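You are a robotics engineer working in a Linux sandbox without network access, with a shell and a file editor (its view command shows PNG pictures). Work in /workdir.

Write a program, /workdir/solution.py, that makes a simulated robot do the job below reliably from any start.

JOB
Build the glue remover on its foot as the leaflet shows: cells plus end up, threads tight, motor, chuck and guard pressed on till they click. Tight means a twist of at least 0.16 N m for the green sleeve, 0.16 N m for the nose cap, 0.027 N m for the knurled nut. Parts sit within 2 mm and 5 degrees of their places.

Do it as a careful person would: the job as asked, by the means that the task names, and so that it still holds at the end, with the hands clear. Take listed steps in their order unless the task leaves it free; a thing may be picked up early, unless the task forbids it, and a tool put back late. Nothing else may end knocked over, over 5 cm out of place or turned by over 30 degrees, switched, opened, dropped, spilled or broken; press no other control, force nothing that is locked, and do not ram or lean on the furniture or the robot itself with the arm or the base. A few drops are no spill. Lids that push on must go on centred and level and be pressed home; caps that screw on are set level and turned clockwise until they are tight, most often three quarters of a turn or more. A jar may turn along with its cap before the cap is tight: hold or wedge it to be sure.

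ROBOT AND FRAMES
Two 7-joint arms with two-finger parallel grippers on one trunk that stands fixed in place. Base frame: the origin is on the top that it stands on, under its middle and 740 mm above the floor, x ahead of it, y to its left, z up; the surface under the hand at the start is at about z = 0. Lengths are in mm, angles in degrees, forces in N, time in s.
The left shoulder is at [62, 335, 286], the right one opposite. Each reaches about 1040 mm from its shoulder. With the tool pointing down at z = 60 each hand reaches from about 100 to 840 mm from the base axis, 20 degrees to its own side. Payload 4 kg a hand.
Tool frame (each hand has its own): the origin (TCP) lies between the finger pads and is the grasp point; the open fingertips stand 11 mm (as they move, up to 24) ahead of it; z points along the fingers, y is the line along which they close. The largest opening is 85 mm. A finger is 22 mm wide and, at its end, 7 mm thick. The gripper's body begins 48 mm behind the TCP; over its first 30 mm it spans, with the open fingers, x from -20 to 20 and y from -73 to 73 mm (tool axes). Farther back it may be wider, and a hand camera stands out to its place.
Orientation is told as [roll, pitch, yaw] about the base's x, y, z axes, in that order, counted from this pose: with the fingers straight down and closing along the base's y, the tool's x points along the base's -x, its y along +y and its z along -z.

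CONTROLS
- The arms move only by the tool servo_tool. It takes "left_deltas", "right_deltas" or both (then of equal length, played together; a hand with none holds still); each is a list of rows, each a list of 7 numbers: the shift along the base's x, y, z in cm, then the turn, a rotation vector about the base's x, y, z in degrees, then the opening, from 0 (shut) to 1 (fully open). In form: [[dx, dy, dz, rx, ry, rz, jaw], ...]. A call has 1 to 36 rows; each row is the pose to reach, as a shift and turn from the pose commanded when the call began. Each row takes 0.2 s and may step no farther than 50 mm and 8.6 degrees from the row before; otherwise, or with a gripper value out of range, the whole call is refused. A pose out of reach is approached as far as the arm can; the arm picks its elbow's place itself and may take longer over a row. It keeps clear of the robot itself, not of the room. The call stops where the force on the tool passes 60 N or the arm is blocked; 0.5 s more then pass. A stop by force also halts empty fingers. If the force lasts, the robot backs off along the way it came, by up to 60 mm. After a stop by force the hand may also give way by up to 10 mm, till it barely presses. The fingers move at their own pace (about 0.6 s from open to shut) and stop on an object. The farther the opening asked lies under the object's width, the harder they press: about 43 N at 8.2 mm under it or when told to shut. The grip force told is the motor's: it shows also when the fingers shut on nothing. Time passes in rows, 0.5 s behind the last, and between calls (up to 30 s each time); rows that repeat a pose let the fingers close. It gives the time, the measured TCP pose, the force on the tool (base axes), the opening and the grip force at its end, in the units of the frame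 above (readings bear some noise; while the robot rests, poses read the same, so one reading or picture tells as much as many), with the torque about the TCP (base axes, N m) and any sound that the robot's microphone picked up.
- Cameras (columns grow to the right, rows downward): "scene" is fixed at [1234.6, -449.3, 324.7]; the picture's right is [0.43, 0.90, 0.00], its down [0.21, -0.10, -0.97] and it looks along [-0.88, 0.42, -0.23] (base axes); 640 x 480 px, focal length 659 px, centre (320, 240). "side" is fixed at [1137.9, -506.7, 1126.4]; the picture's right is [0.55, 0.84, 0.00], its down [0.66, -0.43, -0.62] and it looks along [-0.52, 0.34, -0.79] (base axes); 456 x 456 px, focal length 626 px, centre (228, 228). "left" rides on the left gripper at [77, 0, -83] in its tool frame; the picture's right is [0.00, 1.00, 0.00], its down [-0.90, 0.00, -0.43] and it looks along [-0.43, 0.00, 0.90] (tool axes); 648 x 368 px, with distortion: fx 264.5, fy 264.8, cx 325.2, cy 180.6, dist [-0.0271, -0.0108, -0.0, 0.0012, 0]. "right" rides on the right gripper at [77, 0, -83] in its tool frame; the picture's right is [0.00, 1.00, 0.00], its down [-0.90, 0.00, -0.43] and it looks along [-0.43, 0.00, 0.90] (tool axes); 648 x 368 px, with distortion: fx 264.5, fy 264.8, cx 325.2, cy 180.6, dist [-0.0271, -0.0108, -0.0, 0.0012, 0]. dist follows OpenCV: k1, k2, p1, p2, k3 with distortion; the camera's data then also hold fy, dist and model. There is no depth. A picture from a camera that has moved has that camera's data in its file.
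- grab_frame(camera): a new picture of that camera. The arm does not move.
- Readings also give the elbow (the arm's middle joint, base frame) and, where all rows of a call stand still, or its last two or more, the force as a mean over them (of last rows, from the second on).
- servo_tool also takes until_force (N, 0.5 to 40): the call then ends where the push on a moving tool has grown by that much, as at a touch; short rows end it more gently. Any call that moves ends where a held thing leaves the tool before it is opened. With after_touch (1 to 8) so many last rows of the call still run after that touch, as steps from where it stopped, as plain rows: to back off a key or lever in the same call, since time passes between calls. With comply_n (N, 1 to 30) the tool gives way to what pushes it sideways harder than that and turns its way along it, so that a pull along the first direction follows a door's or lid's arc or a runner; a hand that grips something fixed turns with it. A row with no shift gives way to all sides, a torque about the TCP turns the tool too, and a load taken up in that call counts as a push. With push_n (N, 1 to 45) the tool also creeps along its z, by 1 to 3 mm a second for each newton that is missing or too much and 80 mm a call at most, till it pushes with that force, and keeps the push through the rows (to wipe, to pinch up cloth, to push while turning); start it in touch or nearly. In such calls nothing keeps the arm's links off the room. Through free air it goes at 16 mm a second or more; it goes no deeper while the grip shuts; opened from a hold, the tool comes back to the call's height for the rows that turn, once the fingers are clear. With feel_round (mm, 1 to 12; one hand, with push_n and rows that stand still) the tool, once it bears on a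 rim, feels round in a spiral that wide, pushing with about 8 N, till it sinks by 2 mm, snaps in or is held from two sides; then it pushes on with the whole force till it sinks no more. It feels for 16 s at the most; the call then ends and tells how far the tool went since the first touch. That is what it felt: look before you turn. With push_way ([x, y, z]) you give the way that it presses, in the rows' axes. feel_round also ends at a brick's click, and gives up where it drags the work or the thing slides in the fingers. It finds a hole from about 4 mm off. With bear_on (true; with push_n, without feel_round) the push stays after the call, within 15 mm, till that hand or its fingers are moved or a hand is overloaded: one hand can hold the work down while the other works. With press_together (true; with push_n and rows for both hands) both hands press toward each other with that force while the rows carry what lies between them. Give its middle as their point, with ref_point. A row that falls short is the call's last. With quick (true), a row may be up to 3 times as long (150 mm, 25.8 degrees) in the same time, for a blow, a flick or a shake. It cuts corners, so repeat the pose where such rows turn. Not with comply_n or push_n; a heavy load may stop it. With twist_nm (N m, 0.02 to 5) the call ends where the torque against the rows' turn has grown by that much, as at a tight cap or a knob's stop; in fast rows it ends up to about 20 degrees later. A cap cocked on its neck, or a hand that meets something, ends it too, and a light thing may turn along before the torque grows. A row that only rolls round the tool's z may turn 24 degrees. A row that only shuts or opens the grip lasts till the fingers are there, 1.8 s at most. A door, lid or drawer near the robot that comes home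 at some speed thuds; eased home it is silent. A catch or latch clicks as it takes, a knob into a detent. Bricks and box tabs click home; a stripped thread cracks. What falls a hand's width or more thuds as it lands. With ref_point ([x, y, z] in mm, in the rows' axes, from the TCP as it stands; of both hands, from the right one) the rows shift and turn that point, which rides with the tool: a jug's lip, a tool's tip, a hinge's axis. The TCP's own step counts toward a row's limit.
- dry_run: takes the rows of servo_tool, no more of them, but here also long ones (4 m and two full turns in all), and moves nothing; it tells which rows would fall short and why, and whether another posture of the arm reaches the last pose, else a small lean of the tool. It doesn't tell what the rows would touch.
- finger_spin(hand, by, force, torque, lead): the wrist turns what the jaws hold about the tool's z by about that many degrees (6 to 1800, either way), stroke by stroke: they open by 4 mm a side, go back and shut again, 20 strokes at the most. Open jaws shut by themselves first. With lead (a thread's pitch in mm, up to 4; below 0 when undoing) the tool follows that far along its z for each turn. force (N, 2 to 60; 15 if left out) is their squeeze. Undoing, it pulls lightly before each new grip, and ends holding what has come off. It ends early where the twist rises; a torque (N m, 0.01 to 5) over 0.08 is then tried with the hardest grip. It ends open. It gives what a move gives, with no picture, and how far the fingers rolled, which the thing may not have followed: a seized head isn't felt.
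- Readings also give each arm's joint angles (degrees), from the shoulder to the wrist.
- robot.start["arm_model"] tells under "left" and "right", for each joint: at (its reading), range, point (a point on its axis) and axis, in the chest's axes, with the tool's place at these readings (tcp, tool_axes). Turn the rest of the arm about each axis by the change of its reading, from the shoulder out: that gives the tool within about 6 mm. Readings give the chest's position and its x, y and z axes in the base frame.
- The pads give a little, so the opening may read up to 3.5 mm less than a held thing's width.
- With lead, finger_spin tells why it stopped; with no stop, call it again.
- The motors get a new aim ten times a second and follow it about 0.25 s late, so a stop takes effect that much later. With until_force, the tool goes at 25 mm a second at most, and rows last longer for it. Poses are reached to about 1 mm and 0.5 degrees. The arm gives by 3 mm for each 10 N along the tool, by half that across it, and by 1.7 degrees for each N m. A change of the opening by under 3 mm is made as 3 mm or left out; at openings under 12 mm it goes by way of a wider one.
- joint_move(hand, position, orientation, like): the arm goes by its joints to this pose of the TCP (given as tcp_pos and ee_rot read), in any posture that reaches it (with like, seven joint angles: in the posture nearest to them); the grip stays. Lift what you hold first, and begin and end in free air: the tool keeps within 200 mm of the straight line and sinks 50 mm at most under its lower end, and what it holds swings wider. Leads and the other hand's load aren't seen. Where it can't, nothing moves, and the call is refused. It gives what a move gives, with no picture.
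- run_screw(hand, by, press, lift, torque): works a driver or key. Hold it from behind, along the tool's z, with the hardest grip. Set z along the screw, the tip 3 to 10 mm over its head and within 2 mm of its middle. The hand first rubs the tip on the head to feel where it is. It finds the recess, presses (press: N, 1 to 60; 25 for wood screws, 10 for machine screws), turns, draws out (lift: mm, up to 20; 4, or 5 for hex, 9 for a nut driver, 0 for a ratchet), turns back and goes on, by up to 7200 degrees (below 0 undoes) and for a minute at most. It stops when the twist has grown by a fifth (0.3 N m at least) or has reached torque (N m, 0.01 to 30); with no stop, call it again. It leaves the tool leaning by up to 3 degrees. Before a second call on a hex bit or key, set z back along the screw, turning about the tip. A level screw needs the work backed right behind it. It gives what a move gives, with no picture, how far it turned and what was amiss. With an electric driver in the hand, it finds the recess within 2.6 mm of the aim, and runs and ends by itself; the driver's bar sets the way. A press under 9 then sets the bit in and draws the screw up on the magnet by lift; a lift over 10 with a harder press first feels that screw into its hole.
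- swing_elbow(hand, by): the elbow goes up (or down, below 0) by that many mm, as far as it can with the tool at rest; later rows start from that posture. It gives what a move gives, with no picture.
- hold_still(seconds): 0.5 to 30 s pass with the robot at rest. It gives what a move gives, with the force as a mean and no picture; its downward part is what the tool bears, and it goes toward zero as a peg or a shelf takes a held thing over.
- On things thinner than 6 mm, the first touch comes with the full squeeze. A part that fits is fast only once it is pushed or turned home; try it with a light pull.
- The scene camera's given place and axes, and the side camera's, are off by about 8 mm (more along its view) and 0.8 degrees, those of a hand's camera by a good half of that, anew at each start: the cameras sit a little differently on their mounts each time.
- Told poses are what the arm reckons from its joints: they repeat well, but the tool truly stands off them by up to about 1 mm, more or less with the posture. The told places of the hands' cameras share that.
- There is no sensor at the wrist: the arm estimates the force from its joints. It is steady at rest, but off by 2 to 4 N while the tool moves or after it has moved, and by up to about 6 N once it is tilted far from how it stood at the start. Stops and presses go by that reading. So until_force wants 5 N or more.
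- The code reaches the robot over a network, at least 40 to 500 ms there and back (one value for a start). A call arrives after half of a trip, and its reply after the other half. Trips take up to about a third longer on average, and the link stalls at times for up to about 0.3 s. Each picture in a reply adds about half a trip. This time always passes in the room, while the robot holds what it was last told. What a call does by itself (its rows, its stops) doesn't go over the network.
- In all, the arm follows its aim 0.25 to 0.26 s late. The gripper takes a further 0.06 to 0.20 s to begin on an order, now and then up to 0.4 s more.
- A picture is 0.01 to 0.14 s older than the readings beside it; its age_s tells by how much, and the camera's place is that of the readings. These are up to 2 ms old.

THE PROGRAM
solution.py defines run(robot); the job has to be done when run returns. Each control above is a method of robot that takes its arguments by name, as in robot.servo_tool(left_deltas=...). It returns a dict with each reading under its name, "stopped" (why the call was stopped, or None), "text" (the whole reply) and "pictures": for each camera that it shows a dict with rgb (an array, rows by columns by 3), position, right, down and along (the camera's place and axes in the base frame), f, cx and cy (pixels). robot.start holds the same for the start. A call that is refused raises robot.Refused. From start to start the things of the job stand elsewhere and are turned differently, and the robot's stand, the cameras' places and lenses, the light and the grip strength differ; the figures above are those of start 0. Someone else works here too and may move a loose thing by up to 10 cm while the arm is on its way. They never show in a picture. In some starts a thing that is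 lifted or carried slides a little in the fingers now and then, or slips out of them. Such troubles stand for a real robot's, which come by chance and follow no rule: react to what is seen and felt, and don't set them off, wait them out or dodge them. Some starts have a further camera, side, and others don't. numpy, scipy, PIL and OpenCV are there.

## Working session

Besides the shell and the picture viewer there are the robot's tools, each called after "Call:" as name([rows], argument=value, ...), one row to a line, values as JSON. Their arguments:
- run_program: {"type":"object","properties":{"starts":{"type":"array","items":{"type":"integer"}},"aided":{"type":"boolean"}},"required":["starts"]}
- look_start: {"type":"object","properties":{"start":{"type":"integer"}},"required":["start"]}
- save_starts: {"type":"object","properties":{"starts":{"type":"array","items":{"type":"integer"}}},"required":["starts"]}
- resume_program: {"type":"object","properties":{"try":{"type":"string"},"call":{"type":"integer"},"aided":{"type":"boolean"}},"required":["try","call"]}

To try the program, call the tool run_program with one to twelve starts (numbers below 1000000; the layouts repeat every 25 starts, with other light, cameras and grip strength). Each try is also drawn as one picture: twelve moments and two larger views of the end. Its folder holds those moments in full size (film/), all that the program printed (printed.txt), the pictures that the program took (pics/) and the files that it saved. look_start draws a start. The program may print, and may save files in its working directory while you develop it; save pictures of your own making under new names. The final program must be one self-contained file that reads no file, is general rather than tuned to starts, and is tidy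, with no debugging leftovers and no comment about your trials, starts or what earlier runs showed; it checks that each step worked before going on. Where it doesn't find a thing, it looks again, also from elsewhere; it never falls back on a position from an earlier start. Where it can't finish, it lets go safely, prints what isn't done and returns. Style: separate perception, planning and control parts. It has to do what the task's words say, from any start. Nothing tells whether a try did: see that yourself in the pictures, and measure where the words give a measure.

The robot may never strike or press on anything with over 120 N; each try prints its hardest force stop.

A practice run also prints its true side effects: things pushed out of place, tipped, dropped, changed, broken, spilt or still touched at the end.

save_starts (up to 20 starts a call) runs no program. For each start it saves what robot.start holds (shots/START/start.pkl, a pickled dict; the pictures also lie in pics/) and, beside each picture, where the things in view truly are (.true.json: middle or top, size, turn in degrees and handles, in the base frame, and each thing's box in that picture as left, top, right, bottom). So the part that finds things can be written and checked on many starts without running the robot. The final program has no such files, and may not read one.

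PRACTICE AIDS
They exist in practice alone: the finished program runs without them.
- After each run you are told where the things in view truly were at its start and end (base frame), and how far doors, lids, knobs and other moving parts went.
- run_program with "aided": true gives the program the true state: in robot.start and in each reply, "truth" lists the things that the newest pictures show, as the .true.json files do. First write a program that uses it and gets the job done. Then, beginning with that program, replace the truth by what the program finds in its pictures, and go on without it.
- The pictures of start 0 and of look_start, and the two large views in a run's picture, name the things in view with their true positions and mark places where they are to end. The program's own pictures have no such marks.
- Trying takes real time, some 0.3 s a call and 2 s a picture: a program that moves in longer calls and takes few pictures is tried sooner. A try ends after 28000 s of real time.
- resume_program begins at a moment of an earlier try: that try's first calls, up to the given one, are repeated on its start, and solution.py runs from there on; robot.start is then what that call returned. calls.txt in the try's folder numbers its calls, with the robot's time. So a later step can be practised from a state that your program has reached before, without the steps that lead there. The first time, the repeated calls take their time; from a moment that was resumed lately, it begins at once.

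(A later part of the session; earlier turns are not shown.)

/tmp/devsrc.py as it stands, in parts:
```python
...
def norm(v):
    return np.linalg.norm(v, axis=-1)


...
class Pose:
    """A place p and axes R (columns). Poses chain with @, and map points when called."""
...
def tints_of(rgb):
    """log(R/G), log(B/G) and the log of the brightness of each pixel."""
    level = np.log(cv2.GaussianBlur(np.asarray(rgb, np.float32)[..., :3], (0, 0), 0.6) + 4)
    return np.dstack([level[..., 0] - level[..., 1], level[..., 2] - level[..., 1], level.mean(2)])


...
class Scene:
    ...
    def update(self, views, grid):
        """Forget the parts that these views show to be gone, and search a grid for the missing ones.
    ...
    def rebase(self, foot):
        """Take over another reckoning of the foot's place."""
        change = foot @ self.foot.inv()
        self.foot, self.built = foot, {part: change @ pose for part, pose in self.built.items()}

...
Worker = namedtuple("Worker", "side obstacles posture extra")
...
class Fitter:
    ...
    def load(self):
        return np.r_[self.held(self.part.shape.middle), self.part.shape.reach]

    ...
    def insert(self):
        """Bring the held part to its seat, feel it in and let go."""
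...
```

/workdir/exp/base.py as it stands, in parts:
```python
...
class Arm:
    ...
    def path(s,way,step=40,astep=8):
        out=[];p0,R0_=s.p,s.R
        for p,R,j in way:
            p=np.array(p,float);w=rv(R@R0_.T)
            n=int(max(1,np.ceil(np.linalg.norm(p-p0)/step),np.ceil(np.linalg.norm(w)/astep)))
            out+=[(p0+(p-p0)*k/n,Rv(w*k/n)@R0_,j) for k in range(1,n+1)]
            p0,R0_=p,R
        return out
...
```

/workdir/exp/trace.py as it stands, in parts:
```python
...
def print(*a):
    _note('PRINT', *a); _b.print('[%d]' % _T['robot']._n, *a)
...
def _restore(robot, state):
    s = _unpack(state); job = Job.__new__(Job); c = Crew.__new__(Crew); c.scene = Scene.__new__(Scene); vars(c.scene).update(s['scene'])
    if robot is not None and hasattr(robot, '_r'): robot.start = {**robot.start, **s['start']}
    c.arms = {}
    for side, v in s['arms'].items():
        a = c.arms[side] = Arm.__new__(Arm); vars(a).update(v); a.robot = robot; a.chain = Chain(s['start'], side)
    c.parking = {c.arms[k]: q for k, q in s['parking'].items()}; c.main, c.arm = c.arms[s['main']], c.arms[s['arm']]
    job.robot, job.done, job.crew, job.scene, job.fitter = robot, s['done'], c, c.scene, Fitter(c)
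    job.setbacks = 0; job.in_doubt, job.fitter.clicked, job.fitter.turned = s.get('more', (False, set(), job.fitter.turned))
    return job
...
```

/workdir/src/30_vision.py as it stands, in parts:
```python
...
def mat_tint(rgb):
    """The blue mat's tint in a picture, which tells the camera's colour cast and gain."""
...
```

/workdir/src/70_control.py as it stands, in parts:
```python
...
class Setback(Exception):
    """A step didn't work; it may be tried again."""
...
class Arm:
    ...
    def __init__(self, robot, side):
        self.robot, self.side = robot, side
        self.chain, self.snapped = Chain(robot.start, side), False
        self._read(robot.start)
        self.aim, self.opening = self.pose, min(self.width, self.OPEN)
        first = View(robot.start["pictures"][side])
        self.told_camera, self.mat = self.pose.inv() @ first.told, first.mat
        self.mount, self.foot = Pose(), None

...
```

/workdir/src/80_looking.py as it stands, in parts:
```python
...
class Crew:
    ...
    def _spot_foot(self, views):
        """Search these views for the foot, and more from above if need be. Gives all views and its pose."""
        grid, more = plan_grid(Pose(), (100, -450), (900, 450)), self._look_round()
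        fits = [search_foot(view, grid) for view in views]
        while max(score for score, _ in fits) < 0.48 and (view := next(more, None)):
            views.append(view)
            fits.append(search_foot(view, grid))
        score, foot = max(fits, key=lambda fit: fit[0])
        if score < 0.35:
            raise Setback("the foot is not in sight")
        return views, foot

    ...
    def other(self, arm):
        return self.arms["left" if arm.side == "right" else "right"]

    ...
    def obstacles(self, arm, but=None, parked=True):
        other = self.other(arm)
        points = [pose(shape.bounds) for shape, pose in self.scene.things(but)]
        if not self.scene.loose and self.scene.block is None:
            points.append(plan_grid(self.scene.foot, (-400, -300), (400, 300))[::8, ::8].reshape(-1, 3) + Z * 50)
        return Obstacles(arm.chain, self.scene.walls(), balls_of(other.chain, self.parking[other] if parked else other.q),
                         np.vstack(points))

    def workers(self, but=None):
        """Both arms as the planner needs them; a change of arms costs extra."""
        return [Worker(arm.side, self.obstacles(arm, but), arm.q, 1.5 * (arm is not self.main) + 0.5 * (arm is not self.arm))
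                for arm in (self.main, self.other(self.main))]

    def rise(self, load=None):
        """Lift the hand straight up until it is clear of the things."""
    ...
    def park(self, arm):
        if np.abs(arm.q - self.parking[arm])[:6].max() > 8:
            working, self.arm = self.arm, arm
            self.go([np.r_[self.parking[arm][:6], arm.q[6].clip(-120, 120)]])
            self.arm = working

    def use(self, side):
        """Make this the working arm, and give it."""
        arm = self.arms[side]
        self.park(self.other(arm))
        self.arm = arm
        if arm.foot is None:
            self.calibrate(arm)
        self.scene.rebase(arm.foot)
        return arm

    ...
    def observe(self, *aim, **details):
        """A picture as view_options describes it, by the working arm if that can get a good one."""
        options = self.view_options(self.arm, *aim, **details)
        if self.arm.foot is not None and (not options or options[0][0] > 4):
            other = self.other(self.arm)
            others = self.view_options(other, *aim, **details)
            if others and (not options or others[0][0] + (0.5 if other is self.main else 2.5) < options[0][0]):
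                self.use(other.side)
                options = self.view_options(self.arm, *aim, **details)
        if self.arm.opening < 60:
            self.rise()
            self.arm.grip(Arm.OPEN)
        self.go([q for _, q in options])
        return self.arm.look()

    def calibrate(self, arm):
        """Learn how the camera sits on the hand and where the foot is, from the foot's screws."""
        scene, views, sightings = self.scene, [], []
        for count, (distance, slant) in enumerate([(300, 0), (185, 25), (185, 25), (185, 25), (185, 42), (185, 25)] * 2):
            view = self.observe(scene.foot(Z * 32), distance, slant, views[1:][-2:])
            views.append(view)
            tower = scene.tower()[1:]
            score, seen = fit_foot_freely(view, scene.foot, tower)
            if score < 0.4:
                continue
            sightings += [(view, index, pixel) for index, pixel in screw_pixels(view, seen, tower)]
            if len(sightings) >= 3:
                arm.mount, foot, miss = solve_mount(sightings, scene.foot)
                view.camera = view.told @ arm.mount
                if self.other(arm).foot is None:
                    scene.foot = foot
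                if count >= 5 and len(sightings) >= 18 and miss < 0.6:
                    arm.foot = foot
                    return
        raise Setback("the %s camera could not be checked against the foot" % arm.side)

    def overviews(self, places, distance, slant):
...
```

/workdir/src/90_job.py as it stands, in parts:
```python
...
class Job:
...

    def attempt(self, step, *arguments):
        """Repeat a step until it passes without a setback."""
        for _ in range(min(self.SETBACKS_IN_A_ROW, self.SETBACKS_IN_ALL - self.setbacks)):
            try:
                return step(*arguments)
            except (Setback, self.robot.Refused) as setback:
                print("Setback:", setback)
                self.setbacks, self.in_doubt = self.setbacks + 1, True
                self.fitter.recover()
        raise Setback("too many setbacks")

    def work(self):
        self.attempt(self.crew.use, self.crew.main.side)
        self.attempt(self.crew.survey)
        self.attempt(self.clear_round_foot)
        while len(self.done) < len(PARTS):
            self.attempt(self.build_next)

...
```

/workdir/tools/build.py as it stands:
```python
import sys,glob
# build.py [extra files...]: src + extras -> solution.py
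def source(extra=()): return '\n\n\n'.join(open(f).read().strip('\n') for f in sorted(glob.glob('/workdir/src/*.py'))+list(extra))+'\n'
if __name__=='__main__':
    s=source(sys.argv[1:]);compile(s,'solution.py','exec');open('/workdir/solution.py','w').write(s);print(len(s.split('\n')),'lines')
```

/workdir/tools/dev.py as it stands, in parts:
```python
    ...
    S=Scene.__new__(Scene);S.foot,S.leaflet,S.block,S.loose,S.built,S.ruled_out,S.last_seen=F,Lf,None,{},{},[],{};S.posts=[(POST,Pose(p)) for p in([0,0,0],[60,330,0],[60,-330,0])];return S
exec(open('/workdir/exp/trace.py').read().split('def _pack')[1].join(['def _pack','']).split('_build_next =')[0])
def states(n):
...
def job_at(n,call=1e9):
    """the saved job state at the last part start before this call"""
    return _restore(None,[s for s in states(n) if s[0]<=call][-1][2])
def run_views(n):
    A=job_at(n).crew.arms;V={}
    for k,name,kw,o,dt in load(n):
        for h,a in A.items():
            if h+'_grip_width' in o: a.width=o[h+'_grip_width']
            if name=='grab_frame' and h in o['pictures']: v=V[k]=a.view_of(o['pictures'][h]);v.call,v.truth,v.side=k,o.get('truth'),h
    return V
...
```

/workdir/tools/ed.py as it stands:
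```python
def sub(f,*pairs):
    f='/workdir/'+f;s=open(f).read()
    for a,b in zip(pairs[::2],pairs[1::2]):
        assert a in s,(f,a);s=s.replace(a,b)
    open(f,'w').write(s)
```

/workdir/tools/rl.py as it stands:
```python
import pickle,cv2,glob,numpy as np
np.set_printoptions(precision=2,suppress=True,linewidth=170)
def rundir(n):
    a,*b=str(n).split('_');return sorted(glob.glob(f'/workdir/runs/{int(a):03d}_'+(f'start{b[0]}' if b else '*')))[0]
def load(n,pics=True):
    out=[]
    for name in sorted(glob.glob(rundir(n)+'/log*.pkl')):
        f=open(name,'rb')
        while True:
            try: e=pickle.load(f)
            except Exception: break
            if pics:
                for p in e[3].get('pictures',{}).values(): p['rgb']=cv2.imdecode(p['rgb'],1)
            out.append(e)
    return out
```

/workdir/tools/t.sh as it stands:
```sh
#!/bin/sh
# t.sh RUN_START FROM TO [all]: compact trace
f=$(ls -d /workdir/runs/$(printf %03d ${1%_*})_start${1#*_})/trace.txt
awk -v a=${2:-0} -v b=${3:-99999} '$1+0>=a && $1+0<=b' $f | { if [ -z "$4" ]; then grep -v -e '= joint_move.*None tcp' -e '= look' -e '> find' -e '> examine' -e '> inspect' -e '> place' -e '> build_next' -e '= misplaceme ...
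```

```bash
cd /workdir && tools/t.sh 54_38 0 580 | grep -v "search(\|look" | cut -c1-200 | (head -14; echo ...; tail -42); cat tools/pics.py | head -20; cat src/30_vision.py | sed -n 1,140p
```

```text
 1 9 > calibrate(right)
 3 13 = fit_foot_freely((497.0,-38.6,-0.0)/up/y0.2,[0]) -> (0.68,(496.7,-34.7,-3.8)/ax[-0.008,0.011,1.0]/y0.5) 
 5 16 = fit_foot_freely((496.7,-34.4,0.3)/up/y0.6,[0]) -> (0.68,(498.0,-36.0,-3.1)/ax[-0.006,-0.009,1.0]/y0.6) 
 7 25 = fit_foot_freely((498.1,-34.8,0.3)/up/y0.7,[0]) -> (0.71,(500.4,-33.0,-0.8)/ax[-0.005,-0.016,1.0]/y0.3) 
 9 33 = fit_foot_freely((499.8,-34.8,0.3)/up/y0.5,[0]) -> (0.70,(500.2,-34.1,-2.0)/ax[0.003,0.024,1.0]/y0.2) 
 11 44 = fit_foot_freely((500.0,-34.7,0.3)/up/y0.5,[0]) -> (0.66,(500.0,-35.5,-0.8)/ax[0.009,-0.014,1.0]/y0.1) 
 13 50 = fit_foot_freely((499.9,-34.8,0.3)/up/y0.0,[0]) -> (0.69,(499.7,-34.5,-0.6)/ax[-0.008,-0.011,1.0]/y0.2) 
 13 50 < calibrate mount (1.6,2.0,-0.6) [-0.05,0.18,0.4] foot (499.9,-34.8,0.3)/up/y-0.0 [9.1s]
 13 50 > survey()
 25 77 < survey 
 green sleeve (339.5,81.5,23.4)/ax[0.879,-0.476,0.0]/y-27.1
 rod guard (727.4,6.9,11.0)/ax[-0.619,0.785,0.0]/y130.7
 nose cap (681.1,-206.1,0.3)/up/y-0.0
 motor cup (106.2,3.2,0.3)/up/y46.2
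...
 523 1285 = play([6],push_n=9.40,feel_round=2.50) -> stopped in row 6 (right hand): it sank and bears again,or is held from two sides; the commanded pose is now the measured one tcp(501.4,-33.0,158.2)
 523 1285 < _feel_in -> True 
 524 1287 = play([3],28.10) tcp(501.4,-33.0,158.1) F[0.9,-0.6,-0.2] w28.4 
 525 1289 = play([5]) tcp(502.2,-33.3,186.4) F[-0.2,-0.1,-1.9] w28.1 
 525 1289 > sits(knurled nut,132,3.20)
 526 1291 = play([3]) tcp(501.3,-33.2,222.2) F[1.8,-0.3,-0.3] w28.4 
 527 1292 = play([3],85.00) tcp(501.3,-33.3,222.2) F[2.0,-0.1,-0.3] w85.3 
 533 1307 = measure(knurled nut,[2],[130.0,132.5,135.0]) -> (0.50,(499.6,-34.7,133.1)/ax[0.003,0.005,1.0]/y-0.0) 
 533 1307 < inspect -> True (-0.3,0.1,132.8)/ax[0.003,0.005,1.0]/y-0.0 [2.2s]
 533 1307 < sits -> True [2.2s]
 533 1307 > screw(knurled nut)
 533 1307 > _stand_over(knurled nut,1.50,14.10,26.10,90)
 533 1307 = plan_stand([12],70.95,[2],90) -> (7,[33.77,33.33,0.06,74.99,-0.03,71.67,-3.75]) 
 536 1315 = play([3],26.10) tcp(500.0,-34.8,228.7) F[1.2,-0.6,0.0] w26.5 
 538 1319 = play([14],uf=9) tcp(500.0,-34.9,162.0) F[0.7,-1.1,0.7] w26.5 
 538 1319 < _stand_over -> (499.9,-34.8,157.7)/ax[0.0,0.0,-1.0]/y30.0 
 539 1320 = play([3],uf=8) tcp(500.3,-34.9,158.1) F[1.4,-0.7,0.6] w26.5 
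 540 1355 = spin(540,[5]) -> (540.00,False) tcp(500.4,-35.2,157.8) F[0.5,-0.8,0.7] w21.9 
 541 1398 = spin(540,[5]) -> (540.00,False) tcp(500.0,-34.2,158.0) F[-0.1,-0.9,0.2] w22.7 
 542 1422 = spin(540,[5]) -> (49.00,True) tcp(500.0,-34.4,157.8) F[1.0,-1.1,0.0] w21.9 
 543 1433 = spin(540,[5]) -> (2.00,True) tcp(499.6,-34.1,158.2) F[1.1,-1.8,0.9] w21.9 
 544 1435 = play([3],12.60) tcp(499.6,-34.1,158.2) F[0.8,-1.7,0.5] w14.3 
 545 1438 = play([12]) tcp(499.9,-34.1,158.1) F[0.5,-1.6,0.1] w14.3 
 546 1439 = play([3],22.10) tcp(499.8,-34.1,158.0) F[0.6,-1.7,-0.5] w22.4 
 547 1441 = play([5]) tcp(499.3,-33.9,188.6) F[1.2,0.4,-0.6] w22.4 
 547 1441 < screw -> True 
 547 1441 > sits(knurled nut,130,2.60)
 548 1442 = play([3]) tcp(499.5,-34.3,223.4) F[1.5,-0.9,-1.4] w22.4 
 549 1444 = play([3],85.00) tcp(499.6,-34.2,223.1) F[1.4,-0.9,-1.3] w85.3 
 555 1459 = measure(knurled nut,[2],[130.0,132.5,135.0]) -> (0.48,(499.8,-34.5,130.5)/ax[-0.004,0.013,1.0]/y-0.0) 
 555 1459 < inspect -> True (-0.1,0.3,130.2)/ax[-0.004,0.013,1.0]/y0.0 [2.3s]
 555 1459 < sits -> True [2.3s]
 555 1459 ===== rod guard
 561 1477 = identify(rod guard,[2],(726.9,6.9,11.0)/ax[-0.621,0.784,0.0]/y129.0) -> (0.65,(684.2,61.1,11.0)/ax[0.617,-0.787,0.0]/y-52.5,0.09) 
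 561 1477 < examine -> True (684.2,61.1,11.0)/ax[0.617,-0.787,0.0]/y-52.5 [3.2s]
 561 1477 = plan_toward_seat(rod guard,[2],0.60,True) False [28.3s]
 561 1477 > take(rod guard,Carry(3.16 left w21.4 open[35.4,35.4] grasp(-20.4,-0.0,10.0)/ax[1.0,0.0,-0.0]/y0.0 goal(309.9,-29.7,11.0)/ax[-0.0,-1.0,0.0]/y-180.0 above[24,65,0,37,0,78,28] over[56,34,0,10
 563 1513 > calibrate(left)
 565 1524 = fit_foot_freely((499.9,-34.8,0.3)/up/y-0.0,[11]) -> (0.16,(635.6,-75.8,-5.8)/ax[-0.014,0.027,1.0]/y10.6) [1.9s]
 567 1527 = fit_foot_freely((499.9,-34.8,0.3)/up/y-0.0,[11]) -> (0.20,(656.4,-67.4,-3.4)/ax[0.002,0.028,1.0]/y3.8) [2.0s]
 573 1542 = fit_foot_freely((499.9,-34.8,0.3)/up/y-0.0,[11]) -> (0.13,(650.9,-60.3,-11.0)/ax[-0.03,0.033,0.999]/y-1.2) [2.2s]
 578 1555 = fit_foot_freely((499.9,-34.8,0.3)/up/y-0.0,[11]) -> (0.14,(651.9,-79.0,-8.7)/ax[-0.014,0.028,1.0]/y5.3) [2.1s]
# pics.py RUN cols scale calls...: montage of the pictures of these calls (nearest later picture)
import sys;sys.path.insert(0,'/workdir/tools')
from rl import *
L=[e for e in load(sys.argv[1]) if e[3]['pictures'] and e[0]];cols=int(sys.argv[2]);s=float(sys.argv[3]);ims=[]
for c in sys.argv[4:]:
    e=next(e for e in L if e[0]>=int(c));im=cv2.resize(next(iter(e[3]['pictures'].values()))['rgb'][...,::-1],(int(648*s),int(368*s)),interpolation=cv2.INTER_CUBIC)
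    im=(255*(im/255)**.8).astype(np.uint8);cv2.putText(im,str(e[0]),(3,16),0,.55,(0,0,255),2);ims.append(im)
while len(ims)%cols: ims.append(ims[0]*0)
cv2.imwrite('/workdir/v/a.png',np.vstack([np.hstack(ims[i:i+cols]) for i in range(0,len(ims),cols)]))
# ======================================================================================
# Perception: pictures, and fitting shapes to them
# ======================================================================================

def fingertip(width):
    """How far the fingertips stand ahead of the TCP at this opening."""
    return 24.3 - 57.3 + np.sqrt(57.3 ** 2 - (width / 2 - 5) ** 2)


def finger_boxes(width):
    """Lower and upper corners of boxes round the hand's +y half, in the tool frame."""
    tip, inner = fingertip(width), width / 2
    return np.array([[[-11.8, inner - 0.6, tip - 40], [11.8, inner + 14.5, tip + 1]],
                     [[-20, inner - 5, tip - 62], [20, inner + 34, tip - 35]],
                     [[-24, -1, -110], [24, 76, -44]]])


def tints_of(rgb):
    """log(R/G), log(B/G) and the log of the brightness of each pixel."""
    level = np.log(cv2.GaussianBlur(np.asarray(rgb, np.float32)[..., :3], (0, 0), 0.6) + 4)
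    return np.dstack([level[..., 0] - level[..., 1], level[..., 2] - level[..., 1], level.mean(2)])


def mat_tint(rgb):
    """The blue mat's tint in a picture, which tells the camera's colour cast and gain."""
    tint, pixels = np.array([-0.21, 0.2, 4.65], np.float32), tints_of(rgb)[::3, ::3].reshape(-1, 3)
    for radius in (0.16, 0.1, 0.06, 0.05):
        near = norm(pixels[:, :2] - tint[:2]) < radius
        if near.sum() > 100:
            tint = np.median(pixels[near], 0)
    return tint


class View:
    """A picture with its camera. For a hand camera, tool and width tell where the fingers are."""

    def __init__(self, picture, mount=None, tool=None, width=None, mat=None):
        axes = np.array([picture["right"], picture["down"], picture["along"]], float).T
        self.told = Pose(picture["position"], Rotation.from_matrix(axes).as_matrix())
        self.camera = self.told if mount is None else self.told @ mount
        self.focal = np.array([picture["f"], picture.get("fy", picture["f"])], float)
        self.centre = np.array([picture["cx"], picture["cy"]], float)
        self.lens = np.array(picture.get("dist", np.zeros(5)), float)
        self.rgb = np.asarray(picture["rgb"])[..., :3].astype(np.float32)
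        self.size = np.array(self.rgb.shape[1::-1])
        self.tool, self.width = tool, width
        self.mat = mat_tint(self.rgb) if mat is None else mat
        self._slopes, self._densities = {}, {}

    def _distort(self, xy):
        k1, k2, p1, p2, k3 = self.lens[:5]
        x, y = xy[..., 0], xy[..., 1]
        r2 = np.minimum(x * x + y * y, 3.0)
        gain = 1 + r2 * (k1 + r2 * (k2 + r2 * k3))
        return np.stack([x * gain + 2 * p1 * x * y + p2 * (r2 + 2 * x * x),
                         y * gain + p1 * (r2 + 2 * y * y) + 2 * p2 * x * y], -1)

    def project(self, points, camera=None):
        local = (camera or self.camera).local(points)
        return self._distort(local[..., :2] / np.maximum(local[..., 2:], 1.0)) * self.focal + self.centre

    def rays(self, pixels):
        seen = (np.asarray(pixels, float) - self.centre) / self.focal
        xy = seen.copy()
        for _ in range(8):
            xy += seen - self._distort(xy)
        return unit(np.concatenate([xy, np.ones_like(xy[..., :1])], -1) @ self.camera.R.T)

    def at_height(self, pixels, z):
        rays = self.rays(pixels)
        return self.camera.p + rays * ((z - self.camera.p[2]) / np.minimum(rays[..., 2:], -1e-3))

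    def jacobian(self, points):
        """Pixels per mm of shift, for each point: (n, 2, 3)."""
        here = self.project(points)
        return np.stack([self.project(points + 0.1 * e) - here for e in np.eye(3)], -1) / 0.1

    def scale(self, point):
        """Pixels per mm at a point."""
        return self.focal[0] / np.maximum(self.camera.local(point)[..., 2], 1.0)

    def sees(self, points, border=4):
        """Which points lie in the picture and aren't behind the hand."""
        pixels = self.project(points)
        seen = ((pixels > border) & (pixels < self.size - 1 - border)).all(-1) & (self.camera.local(points)[:, 2] > 20)
        if self.tool is not None:
            eye = self.tool.local(self.camera.p)
            for mirror in ([1, 1, 1], [1, -1, 1]):
                ray = (self.tool.local(points) - eye) * mirror
                ray[np.abs(ray) < 1e-6] = 1e-6
                cuts = (finger_boxes(self.width)[:, :, None] - eye * mirror) / ray
                enter, leave = cuts.min(1).max(-1), cuts.max(1).min(-1)
                seen &= ~((enter < leave) & (enter < 1) & (leave > 0)).any(0)
        return seen

    def uncovered(self, things):
        """A mask of the pixels that show neither the hand nor these things."""
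        grid = np.dstack(np.meshgrid(*(np.arange(1.5, n, 4) for n in self.size)))
        mask = self.sees(self.camera.p + 300 * self.rays(grid.reshape(-1, 2)), 0).reshape(grid.shape[:2])
        mask = cv2.resize(mask.astype(np.uint8), tuple(self.size), interpolation=cv2.INTER_NEAREST)
        for shape, pose in things:
            local = self.camera.local(pose(shape.points))
            ahead = local[:, 2] > 0.4 * norm(local)
            if ahead.sum() > 2:
                hull = cv2.convexHull(np.round(self.project(pose(shape.points[ahead]))).astype(np.int32))
                cv2.fillConvexPoly(mask, hull, 0)
                cv2.polylines(mask, [hull], True, 0, 3)
        return mask.astype(np.float32)

    def _density(self, colour):
        """How likely each pixel's tint is for a colour, and a level under which it hardly is."""
        if colour not in self._densities:
            tints, rows = tints_of(self.rgb) - self.mat, np.array(TINTS[colour], np.float32)
            peaks = rows[:, 6] / rows[:, 3:6].prod(1)
            density = sum(peak * np.exp(-0.5 * (((tints - row[:3]) / row[3:6]) ** 2).sum(-1))
                          for peak, row in zip(peaks, rows))
            self._densities[colour] = density, 0.012 * (rows[:, 6] @ peaks)
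        return self._densities[colour]

    def likeness(self, colour):
        """For each pixel, the odds (0 to 1) that it shows this colour and not the ground."""
        density, floor = self._density(colour)
        return density / (density + floor + sum(self._density(other)[0] for other in GROUND if other != colour))

    def bareness(self):
        """For each pixel, the odds that it shows the ground."""
        density = sum(self._density(colour)[0] for colour in GROUND)
        return density / (density + 3.0)

    def slopes(self, blur=0.0):
        """Edge strength (0 to 1) times the cosine and sine of twice the edge's normal angle."""
        if blur not in self._slopes:
            if blur:
                self._slopes[blur] = cv2.GaussianBlur(self.slopes(), (0, 0), blur)
            else:
                level = cv2.GaussianBlur(np.log(self.rgb + 18), (0, 0), 0.7)
                grey = level.mean(2, keepdims=True)
                level = 2.0 * (level - grey) + 0.6 * grey
                gx, gy = (cv2.Scharr(level, -1, *d) / 32 for d in ((1, 0), (0, 1)))
                field = np.dstack([(gx * gx - gy * gy).sum(2), 2 * (gx * gy).sum(2)])
```

```bash
cd /workdir && python3 tools/pics.py 54_38 3 0.8 565 567 573 578 625 627; tools/t.sh 54_38 555 570 all | cut -c1-420
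```

```text
 555 1459 = look(right) -> 
 555 1459 = misplacement(knurled nut,[1]) -> [-0.05,0.02,-0.27] 
 555 1459 = measure(knurled nut,[2],[130.0,132.5,135.0]) -> (0.48,(499.8,-34.5,130.5)/ax[-0.004,0.013,1.0]/y-0.0) 
 555 1459 < inspect -> True (-0.1,0.3,130.2)/ax[-0.004,0.013,1.0]/y0.0 [2.3s]
 555 1459 < sits -> True [2.3s]
 555 1459 ===== rod guard
 555 1459 > build_next()
 555 1459 > place(rod guard)
 555 1459 > find(rod guard)
 555 1459 > examine(rod guard)
 556 1462 = joint_move([43.6,52.25,0.74,45.1,18.89,80.52,88.83]) tcp(607.3,48.3,210.1) F[0.0,-1.6,1.6] w85.3 
 557 1464 = joint_move([36.5,67.5,0.0,36.48,16.11,70.37,109.03]) tcp(692.3,38.5,73.9) F[1.1,-0.9,0.8] w85.3 
 558 1464 = look(right) -> 
 559 1474 = joint_move([30.43,61.04,0.87,34.44,-4.48,79.18,-58.0]) tcp(662.8,45.5,152.7) F[0.1,0.0,-1.6] w85.3 
 560 1477 = joint_move([22.0,68.11,-0.0,35.14,-15.95,70.84,-107.3]) tcp(707.0,20.3,75.2) F[-0.3,-1.7,1.1] w85.3 
 561 1477 = look(right) -> 
 561 1477 = search(rod guard,[2],(726.4,6.1,11.0)/ax[-0.619,0.785,0.0]/y129.3,0.33) -> 0.56 (726.9,6.9,11.0)/ax[-0.621,0.784,0.0]/y129.0 
 561 1477 = identify(rod guard,[2],(726.9,6.9,11.0)/ax[-0.621,0.784,0.0]/y129.0) -> (0.65,(684.2,61.1,11.0)/ax[0.617,-0.787,0.0]/y-52.5,0.09) 
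 561 1477 < examine -> True (684.2,61.1,11.0)/ax[0.617,-0.787,0.0]/y-52.5 [3.2s]
 561 1477 = plan_toward_seat(rod guard,[2],0.60,True) False [28.3s]
 561 1477 > take(rod guard,Carry(3.16 left w21.4 open[35.4,35.4] grasp(-20.4,-0.0,10.0)/ax[1.0,0.0,-0.0]/y0.0 goal(309.9,-29.7,11.0)/ax[-0.0,-1.0,0.0]/y-180.0 above[24,65,0,37,0,78,28] over[56,34,0,104,0,42,34]
 562 1510 = joint_move([11.35,28.0,1.1,50.55,-9.0,89.6,-106.9]) tcp(610.3,-176.8,419.5) F[-0.9,-1.3,1.0] w85.3 
 563 1513 = joint_move([0.0,-12.0,0.0,66.0,0.0,108.0,-106.9]) tcp(322.2,-328.5,587.9) F[0.5,-1.7,0.5] w85.3 
 563 1513 > calibrate(left)
 564 1524 = joint_move([6.88,31.54,0.0,103.25,-43.9,50.21,-66.44]) tcp(499.7,109.6,162.2) F[-0.3,-2.0,-0.6] w85.3 
 565 1524 = look(left) -> 
 565 1524 = fit_foot_freely((499.9,-34.8,0.3)/up/y-0.0,[11]) -> (0.16,(635.6,-75.8,-5.8)/ax[-0.014,0.027,1.0]/y10.6) [1.9s]
 566 1527 = joint_move([14.2,36.3,-0.01,103.02,-49.12,43.47,-66.65]) tcp(499.8,50.6,125.4) F[-0.5,-1.5,0.2] w85.3 
 567 1527 = look(left) -> 
 567 1527 = fit_foot_freely((499.9,-34.8,0.3)/up/y-0.0,[11]) -> (0.20,(656.4,-67.4,-3.4)/ax[0.002,0.028,1.0]/y3.8) [2.0s]
 568 1533 = joint_move([23.71,30.35,16.95,87.42,-23.86,58.44,-26.41]) tcp(564.3,151.3,206.9) F[0.1,-1.9,-1.3] w85.3 
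 569 1534 = joint_move([37.05,40.61,3.01,95.64,-18.79,61.4,-31.67]) tcp(347.0,29.0,89.6) F[-0.2,-1.9,-1.4] w85.3 
 570 1536 = joint_move([36.73,33.55,1.11,101.58,-37.76,53.85,-43.62]) tcp(330.2,-53.3,143.9) F[-0.4,-1.6,-0.6] w85.3 
```

View /workdir/v/a.png

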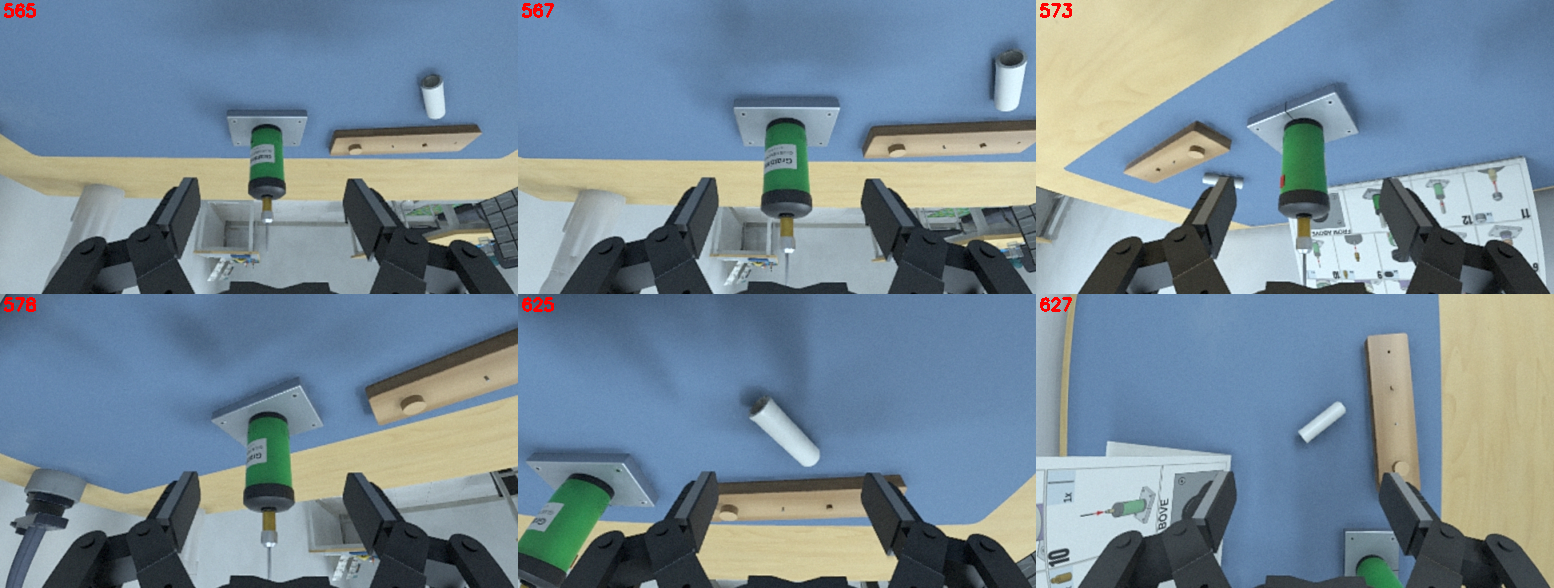

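```bash
cd /workdir && cat > /tmp/a.py <<'EOF'
exec(open('/workdir/tools/dev.py').read())
job=job_at('54_38',560);print({s:a.mat for s,a in job.crew.arms.items()})
V=run_views('54_38')
for c in (3,5,13,15,558,565,567,573,578,625,627): print(c,V[c].side,mat_tint(V[c].rgb))
L=load('54_38');cv2.imwrite('v/a.png',np.hstack([L[0][3]['pictures'][h]['rgb'][...,::-1] for h in('left','right')]))
EOF
OMP_NUM_THREADS=1 python3 /tmp/a.py; sed -n 140,316p src/30_vision.py | grep -n "mat\b"; grep -n "\.mat\b\|mat=" src/*.py
```

```text
{'left': array([-0.12,  0.05,  5.09], dtype=float32), 'right': array([-0.22,  0.23,  4.74], dtype=float32)}
3 right [-0.22  0.23  4.72]
5 right [-0.22  0.23  4.68]
13 right [-0.22  0.23  4.61]
15 right [-0.22  0.23  4.7 ]
558 right [-0.21  0.22  4.72]
565 left [-0.33  0.3   4.75]
567 left [-0.33  0.29  4.83]
573 left [-0.34  0.3   4.84]
578 left [-0.34  0.3   4.72]
625 left [-0.33  0.29  4.75]
627 left [-0.33  0.29  4.78]
src/30_vision.py:37:    def __init__(self, picture, mount=None, tool=None, width=None, mat=None):
src/30_vision.py:47:        self.mat = mat_tint(self.rgb) if mat is None else mat
src/30_vision.py:113:            tints, rows = tints_of(self.rgb) - self.mat, np.array(TINTS[colour], np.float32)
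src/35_search.py:217:        brightness = sample(tints_of(view.rgb) - view.mat, view.project(points)[None])[0, :, 2]
src/70_control.py:26:        self.told_camera, self.mat = self.pose.inv() @ first.told, first.mat
src/70_control.py:48:        view = View(picture, self.mount, width=self.width, mat=self.mat)
```

View /workdir/v/a.png

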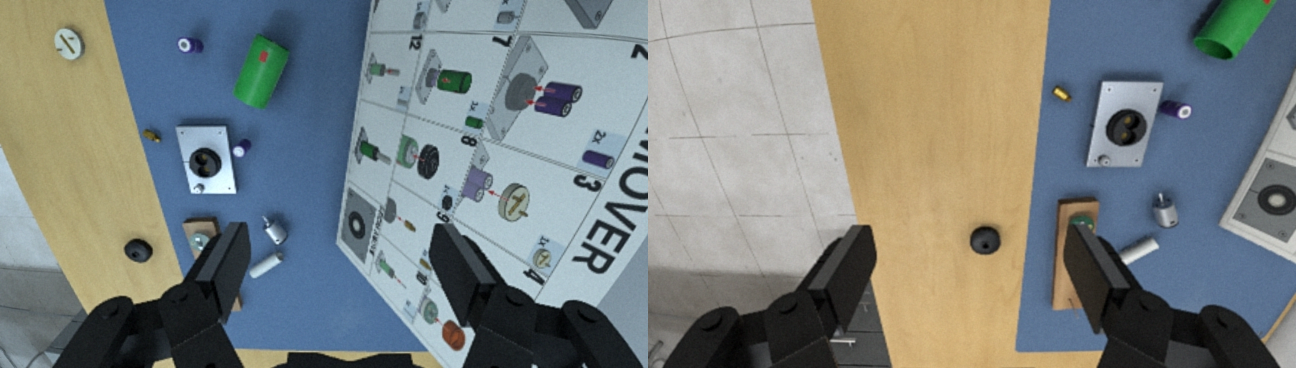

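```bash
cd /workdir && ls shots | tr '\n' ' '; cat tools/rl.py; ls runs | wc -l; ls runs/053_start112 runs/053_start112/pics | head -20
```

```text
0 1 10 11 12 13 14 15 16 17 18 19 2 20 21 22 23 24 25 26 3 4 5 50 6 7 8 9 import pickle,cv2,glob,numpy as np
np.set_printoptions(precision=2,suppress=True,linewidth=170)
def rundir(n):
    a,*b=str(n).split('_');return sorted(glob.glob(f'/workdir/runs/{int(a):03d}_'+(f'start{b[0]}' if b else '*')))[0]
def load(n,pics=True):
    out=[]
    for name in sorted(glob.glob(rundir(n)+'/log*.pkl')):
        f=open(name,'rb')
        while True:
            try: e=pickle.load(f)
            except Exception: break
            if pics:
                for p in e[3].get('pictures',{}).values(): p['rgb']=cv2.imdecode(p['rgb'],1)
            out.append(e)
    return out
135
runs/053_start112:
calls.txt
film
film.png
log.pkl
log_00401.pkl
pics
printed.txt
solution.py
states.pkl
trace.txt

runs/053_start112/pics:
000_left.json
000_left.png
000_right.json
000_right.png
000_scene.json
000_scene.png
000_side.json
```

```bash
cd /workdir && cat > /tmp/a.py <<'EOF'
exec(open('/workdir/tools/dev.py').read())
import os
def new_tint(rgb):
    pixels = tints_of(rgb)[::3, ::3].reshape(-1, 3)
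    pixels = pixels[pixels[:, 2] > 3.9]
    modes = []
    for seed in itertools.product((-0.36, -0.21, -0.06), (0.05, 0.2, 0.35)):
        tint = np.array([*seed, 4.65], np.float32)
        for radius in (0.1, 0.08, 0.06, 0.05):
            near = norm(pixels[:, :2] - tint[:2]) < radius
            if near.sum() > 100:
                tint = np.median(pixels[near], 0)
        modes.append((near.sum(), tint))
    return modes
seen={}
for d in sorted(glob.glob('runs/*'))+glob.glob('shots/*'):
    k=d.split('start')[-1].split('/')[-1]
    if os.path.exists(d+'/pics/000_left.png') and k not in seen: seen[k]=d
print(len(seen))
rows=[]
for k,d in seen.items():
    for c in ('left','right','scene','side'):
        f=f'{d}/pics/000_{c}.png'
        if not os.path.exists(f): continue
        rgb=cv2.imread(f)[...,::-1].astype(np.float32);old=mat_tint(rgb);m=new_tint(rgb);N=rgb.size/27
        u=[]
        for n,t in sorted(m,key=lambda e:-e[0]):
            if n>100 and all(norm((t-o)[:2])>.06 for _,o in u): u.append((n,t))
        best=max(u,key=lambda e:(e[0]>.02*N,e[1][1]-e[1][0]));rows.append((c,*best[1],best[0]/N))
        if norm((best[1]-old)[:2])>.03 or best[0]/N<.08 or best is not u[0] and 0: print(k,c,'old',old,'new',best[1],[(round(n/N,3),t) for n,t in u])
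for c in ('left','right','scene','side'):
    a=np.array([r[1:] for r in rows if r[0]==c]);print(c,len(a),a.min(0),a.max(0),a.std(0),(a[:,1]-a[:,0]).min())
EOF
OMP_NUM_THREADS=1 python3 /tmp/a.py
```

```text
58
116 scene old [-0.2   0.06  5.45] new [-0.19  0.23  5.24] [(np.float64(0.564), array([0.  , 0.  , 5.56], dtype=float32)), (np.float64(0.087), array([-0.2 ,  0.06,  5.45], dtype=float32)), (np.float64(0.047), array([-0.19,  0.23,  5.24], dtype=float32)), (np.float64(0.009), array([-0.08,  0.17,  4.89], dtype=float32))]
38 left old [-0.12  0.05  5.09] new [-0.33  0.3   4.69] [(np.float64(0.359), array([-0.12,  0.04,  5.17], dtype=float32)), (np.float64(0.237), array([-0.33,  0.3 ,  4.69], dtype=float32))]
left 58 [-0.33  0.12  4.41  0.17] [-0.12  0.3   4.97  0.51] [0.04 0.04 0.12 0.07] 0.23531579971313477
right 58 [-0.27  0.13  4.07  0.15] [-0.11  0.28  4.98  0.51] [0.04 0.04 0.16 0.07] 0.2559781074523926
scene 58 [-0.31  0.14  4.46  0.05] [-0.12  0.28  5.24  0.26] [0.03 0.03 0.13 0.04] 0.2667043209075928
side 58 [-0.33  0.15  4.46  0.12] [-0.11  0.27  4.94  0.33] [0.04 0.04 0.1  0.06] 0.2669064998626709
```

```bash
cd /workdir && cat > /tmp/e.py <<'EOF'
import sys;sys.path.insert(0,'/workdir/tools')
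from ed import sub
sub('src/30_vision.py',
'''    """The blue mat's tint in a picture, which tells the camera's colour cast and gain."""
    tint, pixels = np.array([-0.21, 0.2, 4.65], np.float32), tints_of(rgb)[::3, ::3].reshape(-1, 3)
    for radius in (0.16, 0.1, 0.06, 0.05):
        near = norm(pixels[:, :2] - tint[:2]) < radius
        if near.sum() > 100:
            tint = np.median(pixels[near], 0)
    return tint
''',
'''    """The mat's tint, which tells the camera's colour cast and gain: the bluest that is common in a picture."""
    pixels, peaks = tints_of(rgb)[::3, ::3].reshape(-1, 3), []
    for seed in itertools.product((-0.36, -0.21, -0.06), (0.05, 0.2, 0.35)):
        tint = np.array([*seed, 4.65], np.float32)
        for radius in (0.1, 0.08, 0.06, 0.05, 0.05, 0.05):
            near = (norm(pixels[:, :2] - tint[:2]) < radius) & (pixels[:, 2] > 3.5)
            if near.sum() > 100:
                tint = np.median(pixels[near], 0)
        peaks.append((min(near.mean(), 0.03), tint[1] - tint[0], tint))
    return max(peaks, key=lambda peak: peak[:2])[2]
''')
sub('src/80_looking.py',
'''        return [Worker(arm.side, self.obstacles(arm, but), arm.q, 1.5 * (arm is not self.main) + 0.5 * (arm is not self.arm))
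                for arm in (self.main, self.other(self.main))]
''',
'''        return [Worker(arm.side, self.obstacles(arm, but), arm.q,
                       1.5 * (arm is not self.main) + 0.5 * (arm is not self.arm) + 3.0 * arm.failed_checks)
                for arm in (self.main, self.other(self.main))]
''',
'''    def use(self, side):
        """Make this the working arm, and give it."""
        arm = self.arms[side]
        self.park(self.other(arm))
        self.arm = arm
        if arm.foot is None:
            self.calibrate(arm)
        self.scene.rebase(arm.foot)
''',
'''    def use(self, side=None):
        """Make this, or the main arm, the working arm, and give it."""
        arm = self.arms[side] if side else self.main
        self.park(self.other(arm))
        self.arm = arm
        if arm.foot is None and not self.calibrate(arm):
            arm.failed_checks, self.main = arm.failed_checks + 1, self.other(arm)
            if self.main.foot is not None:
                self.use()
            raise Setback("the %s camera could not be checked against the foot" % arm.side)
        self.scene.rebase(arm.foot)
''',
'''            if others and (not options or others[0][0] + (0.5 if other is self.main else 2.5) < options[0][0]):
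''',
'''            extra = (0.5 if other is self.main else 2.5) + 3.0 * other.failed_checks
            if others and (not options or others[0][0] + extra < options[0][0]):
''',
'''        """Learn how the camera sits on the hand and where the foot is, from the foot's screws."""''',
'''        """Learn how the camera sits on the hand and where the foot is, from the foot's screws. Tells whether it worked."""''',
'''            views.append(view)
            tower = scene.tower()[1:]
''',
'''            views.append(view)
            if count == 0:
                arm.mat = view.mat = mat_tint(view.rgb)
            tower = scene.tower()[1:]
''',
'''                    arm.foot = foot
                    return
        raise Setback("the %s camera could not be checked against the foot" % arm.side)
''',
'''                    arm.foot, arm.failed_checks = foot, 0
                    return True
        return False
''')
sub('src/70_control.py','self.mount, self.foot = Pose(), None','self.mount, self.foot, self.failed_checks = Pose(), None, 0')
sub('src/90_job.py','self.attempt(self.crew.use, self.crew.main.side)','self.attempt(self.crew.use)',
'def attempt(self, step, *arguments):','def attempt(self, step):','return step(*arguments)','return step()')
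sub('exp/trace.py',"vars(a).update(v); a.robot","vars(a).update({'failed_checks': 0, **v}); a.robot")
EOF
python3 /tmp/e.py; cat > /tmp/a.py <<'EOF'
exec(open('/workdir/tools/dev.py').read())
import os
def old_tint(rgb):
    tint, pixels = np.array([-0.21, 0.2, 4.65], np.float32), tints_of(rgb)[::3, ::3].reshape(-1, 3)
    for radius in (0.16, 0.1, 0.06, 0.05):
        near = norm(pixels[:, :2] - tint[:2]) < radius
        if near.sum() > 100:
            tint = np.median(pixels[near], 0)
    return tint
seen={}
for d in sorted(glob.glob('runs/*'))+glob.glob('shots/*'):
    k=d.split('start')[-1].split('/')[-1]
    if os.path.exists(d+'/pics/000_left.png') and k not in seen: seen[k]=d
D=[]
for k,d in seen.items():
    for c in ('left','right','scene','side'):
        f=f'{d}/pics/000_{c}.png'
        if not os.path.exists(f): continue
        rgb=cv2.imread(f)[...,::-1].astype(np.float32);a,b=old_tint(rgb),mat_tint(rgb);D.append(b-a)
        if norm((a-b)[:2])>.012 or abs(a[2]-b[2])>.06: print(k,c,a,b)
print(np.median(np.abs(D),0)*100)
# start picture against first calibration picture
for d in sorted(glob.glob('runs/05[034]_*')):
    f=open(d+'/log.pkl','rb');E=[pickle.load(f) for _ in range(8)]
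    e=next(e for e in E[1:] if e[1]=='grab_frame');h=e[2]['camera']
    a,b=(mat_tint(cv2.imdecode(x[3]['pictures'][h]['rgb'],1).astype(np.float32)) for x in (E[0],e));print(d[-3:],b-a,end='; ')
EOF
OMP_NUM_THREADS=1 python3 /tmp/a.py
```

```text
116 scene [-0.2   0.06  5.45] [-0.19  0.23  5.24]
38 left [-0.12  0.05  5.09] [-0.33  0.3   4.69]
[0. 0. 0.]
100 [ 0.   -0.    0.04]; 101 [ 0.   -0.    0.01]; 102 [0.   0.   0.06]; 103 [-0.   -0.   -0.08]; 104 [ 0.   -0.    0.14]; 105 [ 0.  -0.  -0.1]; 106 [ 0.   -0.   -0.01]; 107 [ 0.   -0.01  0.1 ]; 108 [-0.   -0.    0.05]; 109 [ 0.   -0.    0.08]; 110 [ 0.   -0.    0.02]; 111 [ 0.   -0.    0.04]; 112 [ 0.   -0.    0.08]; 113 [ 0.   -0.    0.15]; 114 [0.   0.   0.12]; 115 [-0.    0.   -0.03]; 116 [-0.    0.   -0.08]; 117 [-0.01  0.   -0.16]; 118 [ 0.   -0.    0.07]; 119 [ 0.   -0.    0.19]; 120 [-0.  -0.  -0.1]; 121 [ 0. -0.  0.]; 122 [0.   0.   0.02]; 123 [-0.    0.    0.05]; t34 [ 0.   -0.    0.03]; t35 [ 0.    0.   -0.09]; t36 [ 0.   -0.    0.05]; t38 [-0.   -0.   -0.02]; t40 [ 0.   -0.    0.03]; t41 [ 0.   -0.    0.02]; 
```

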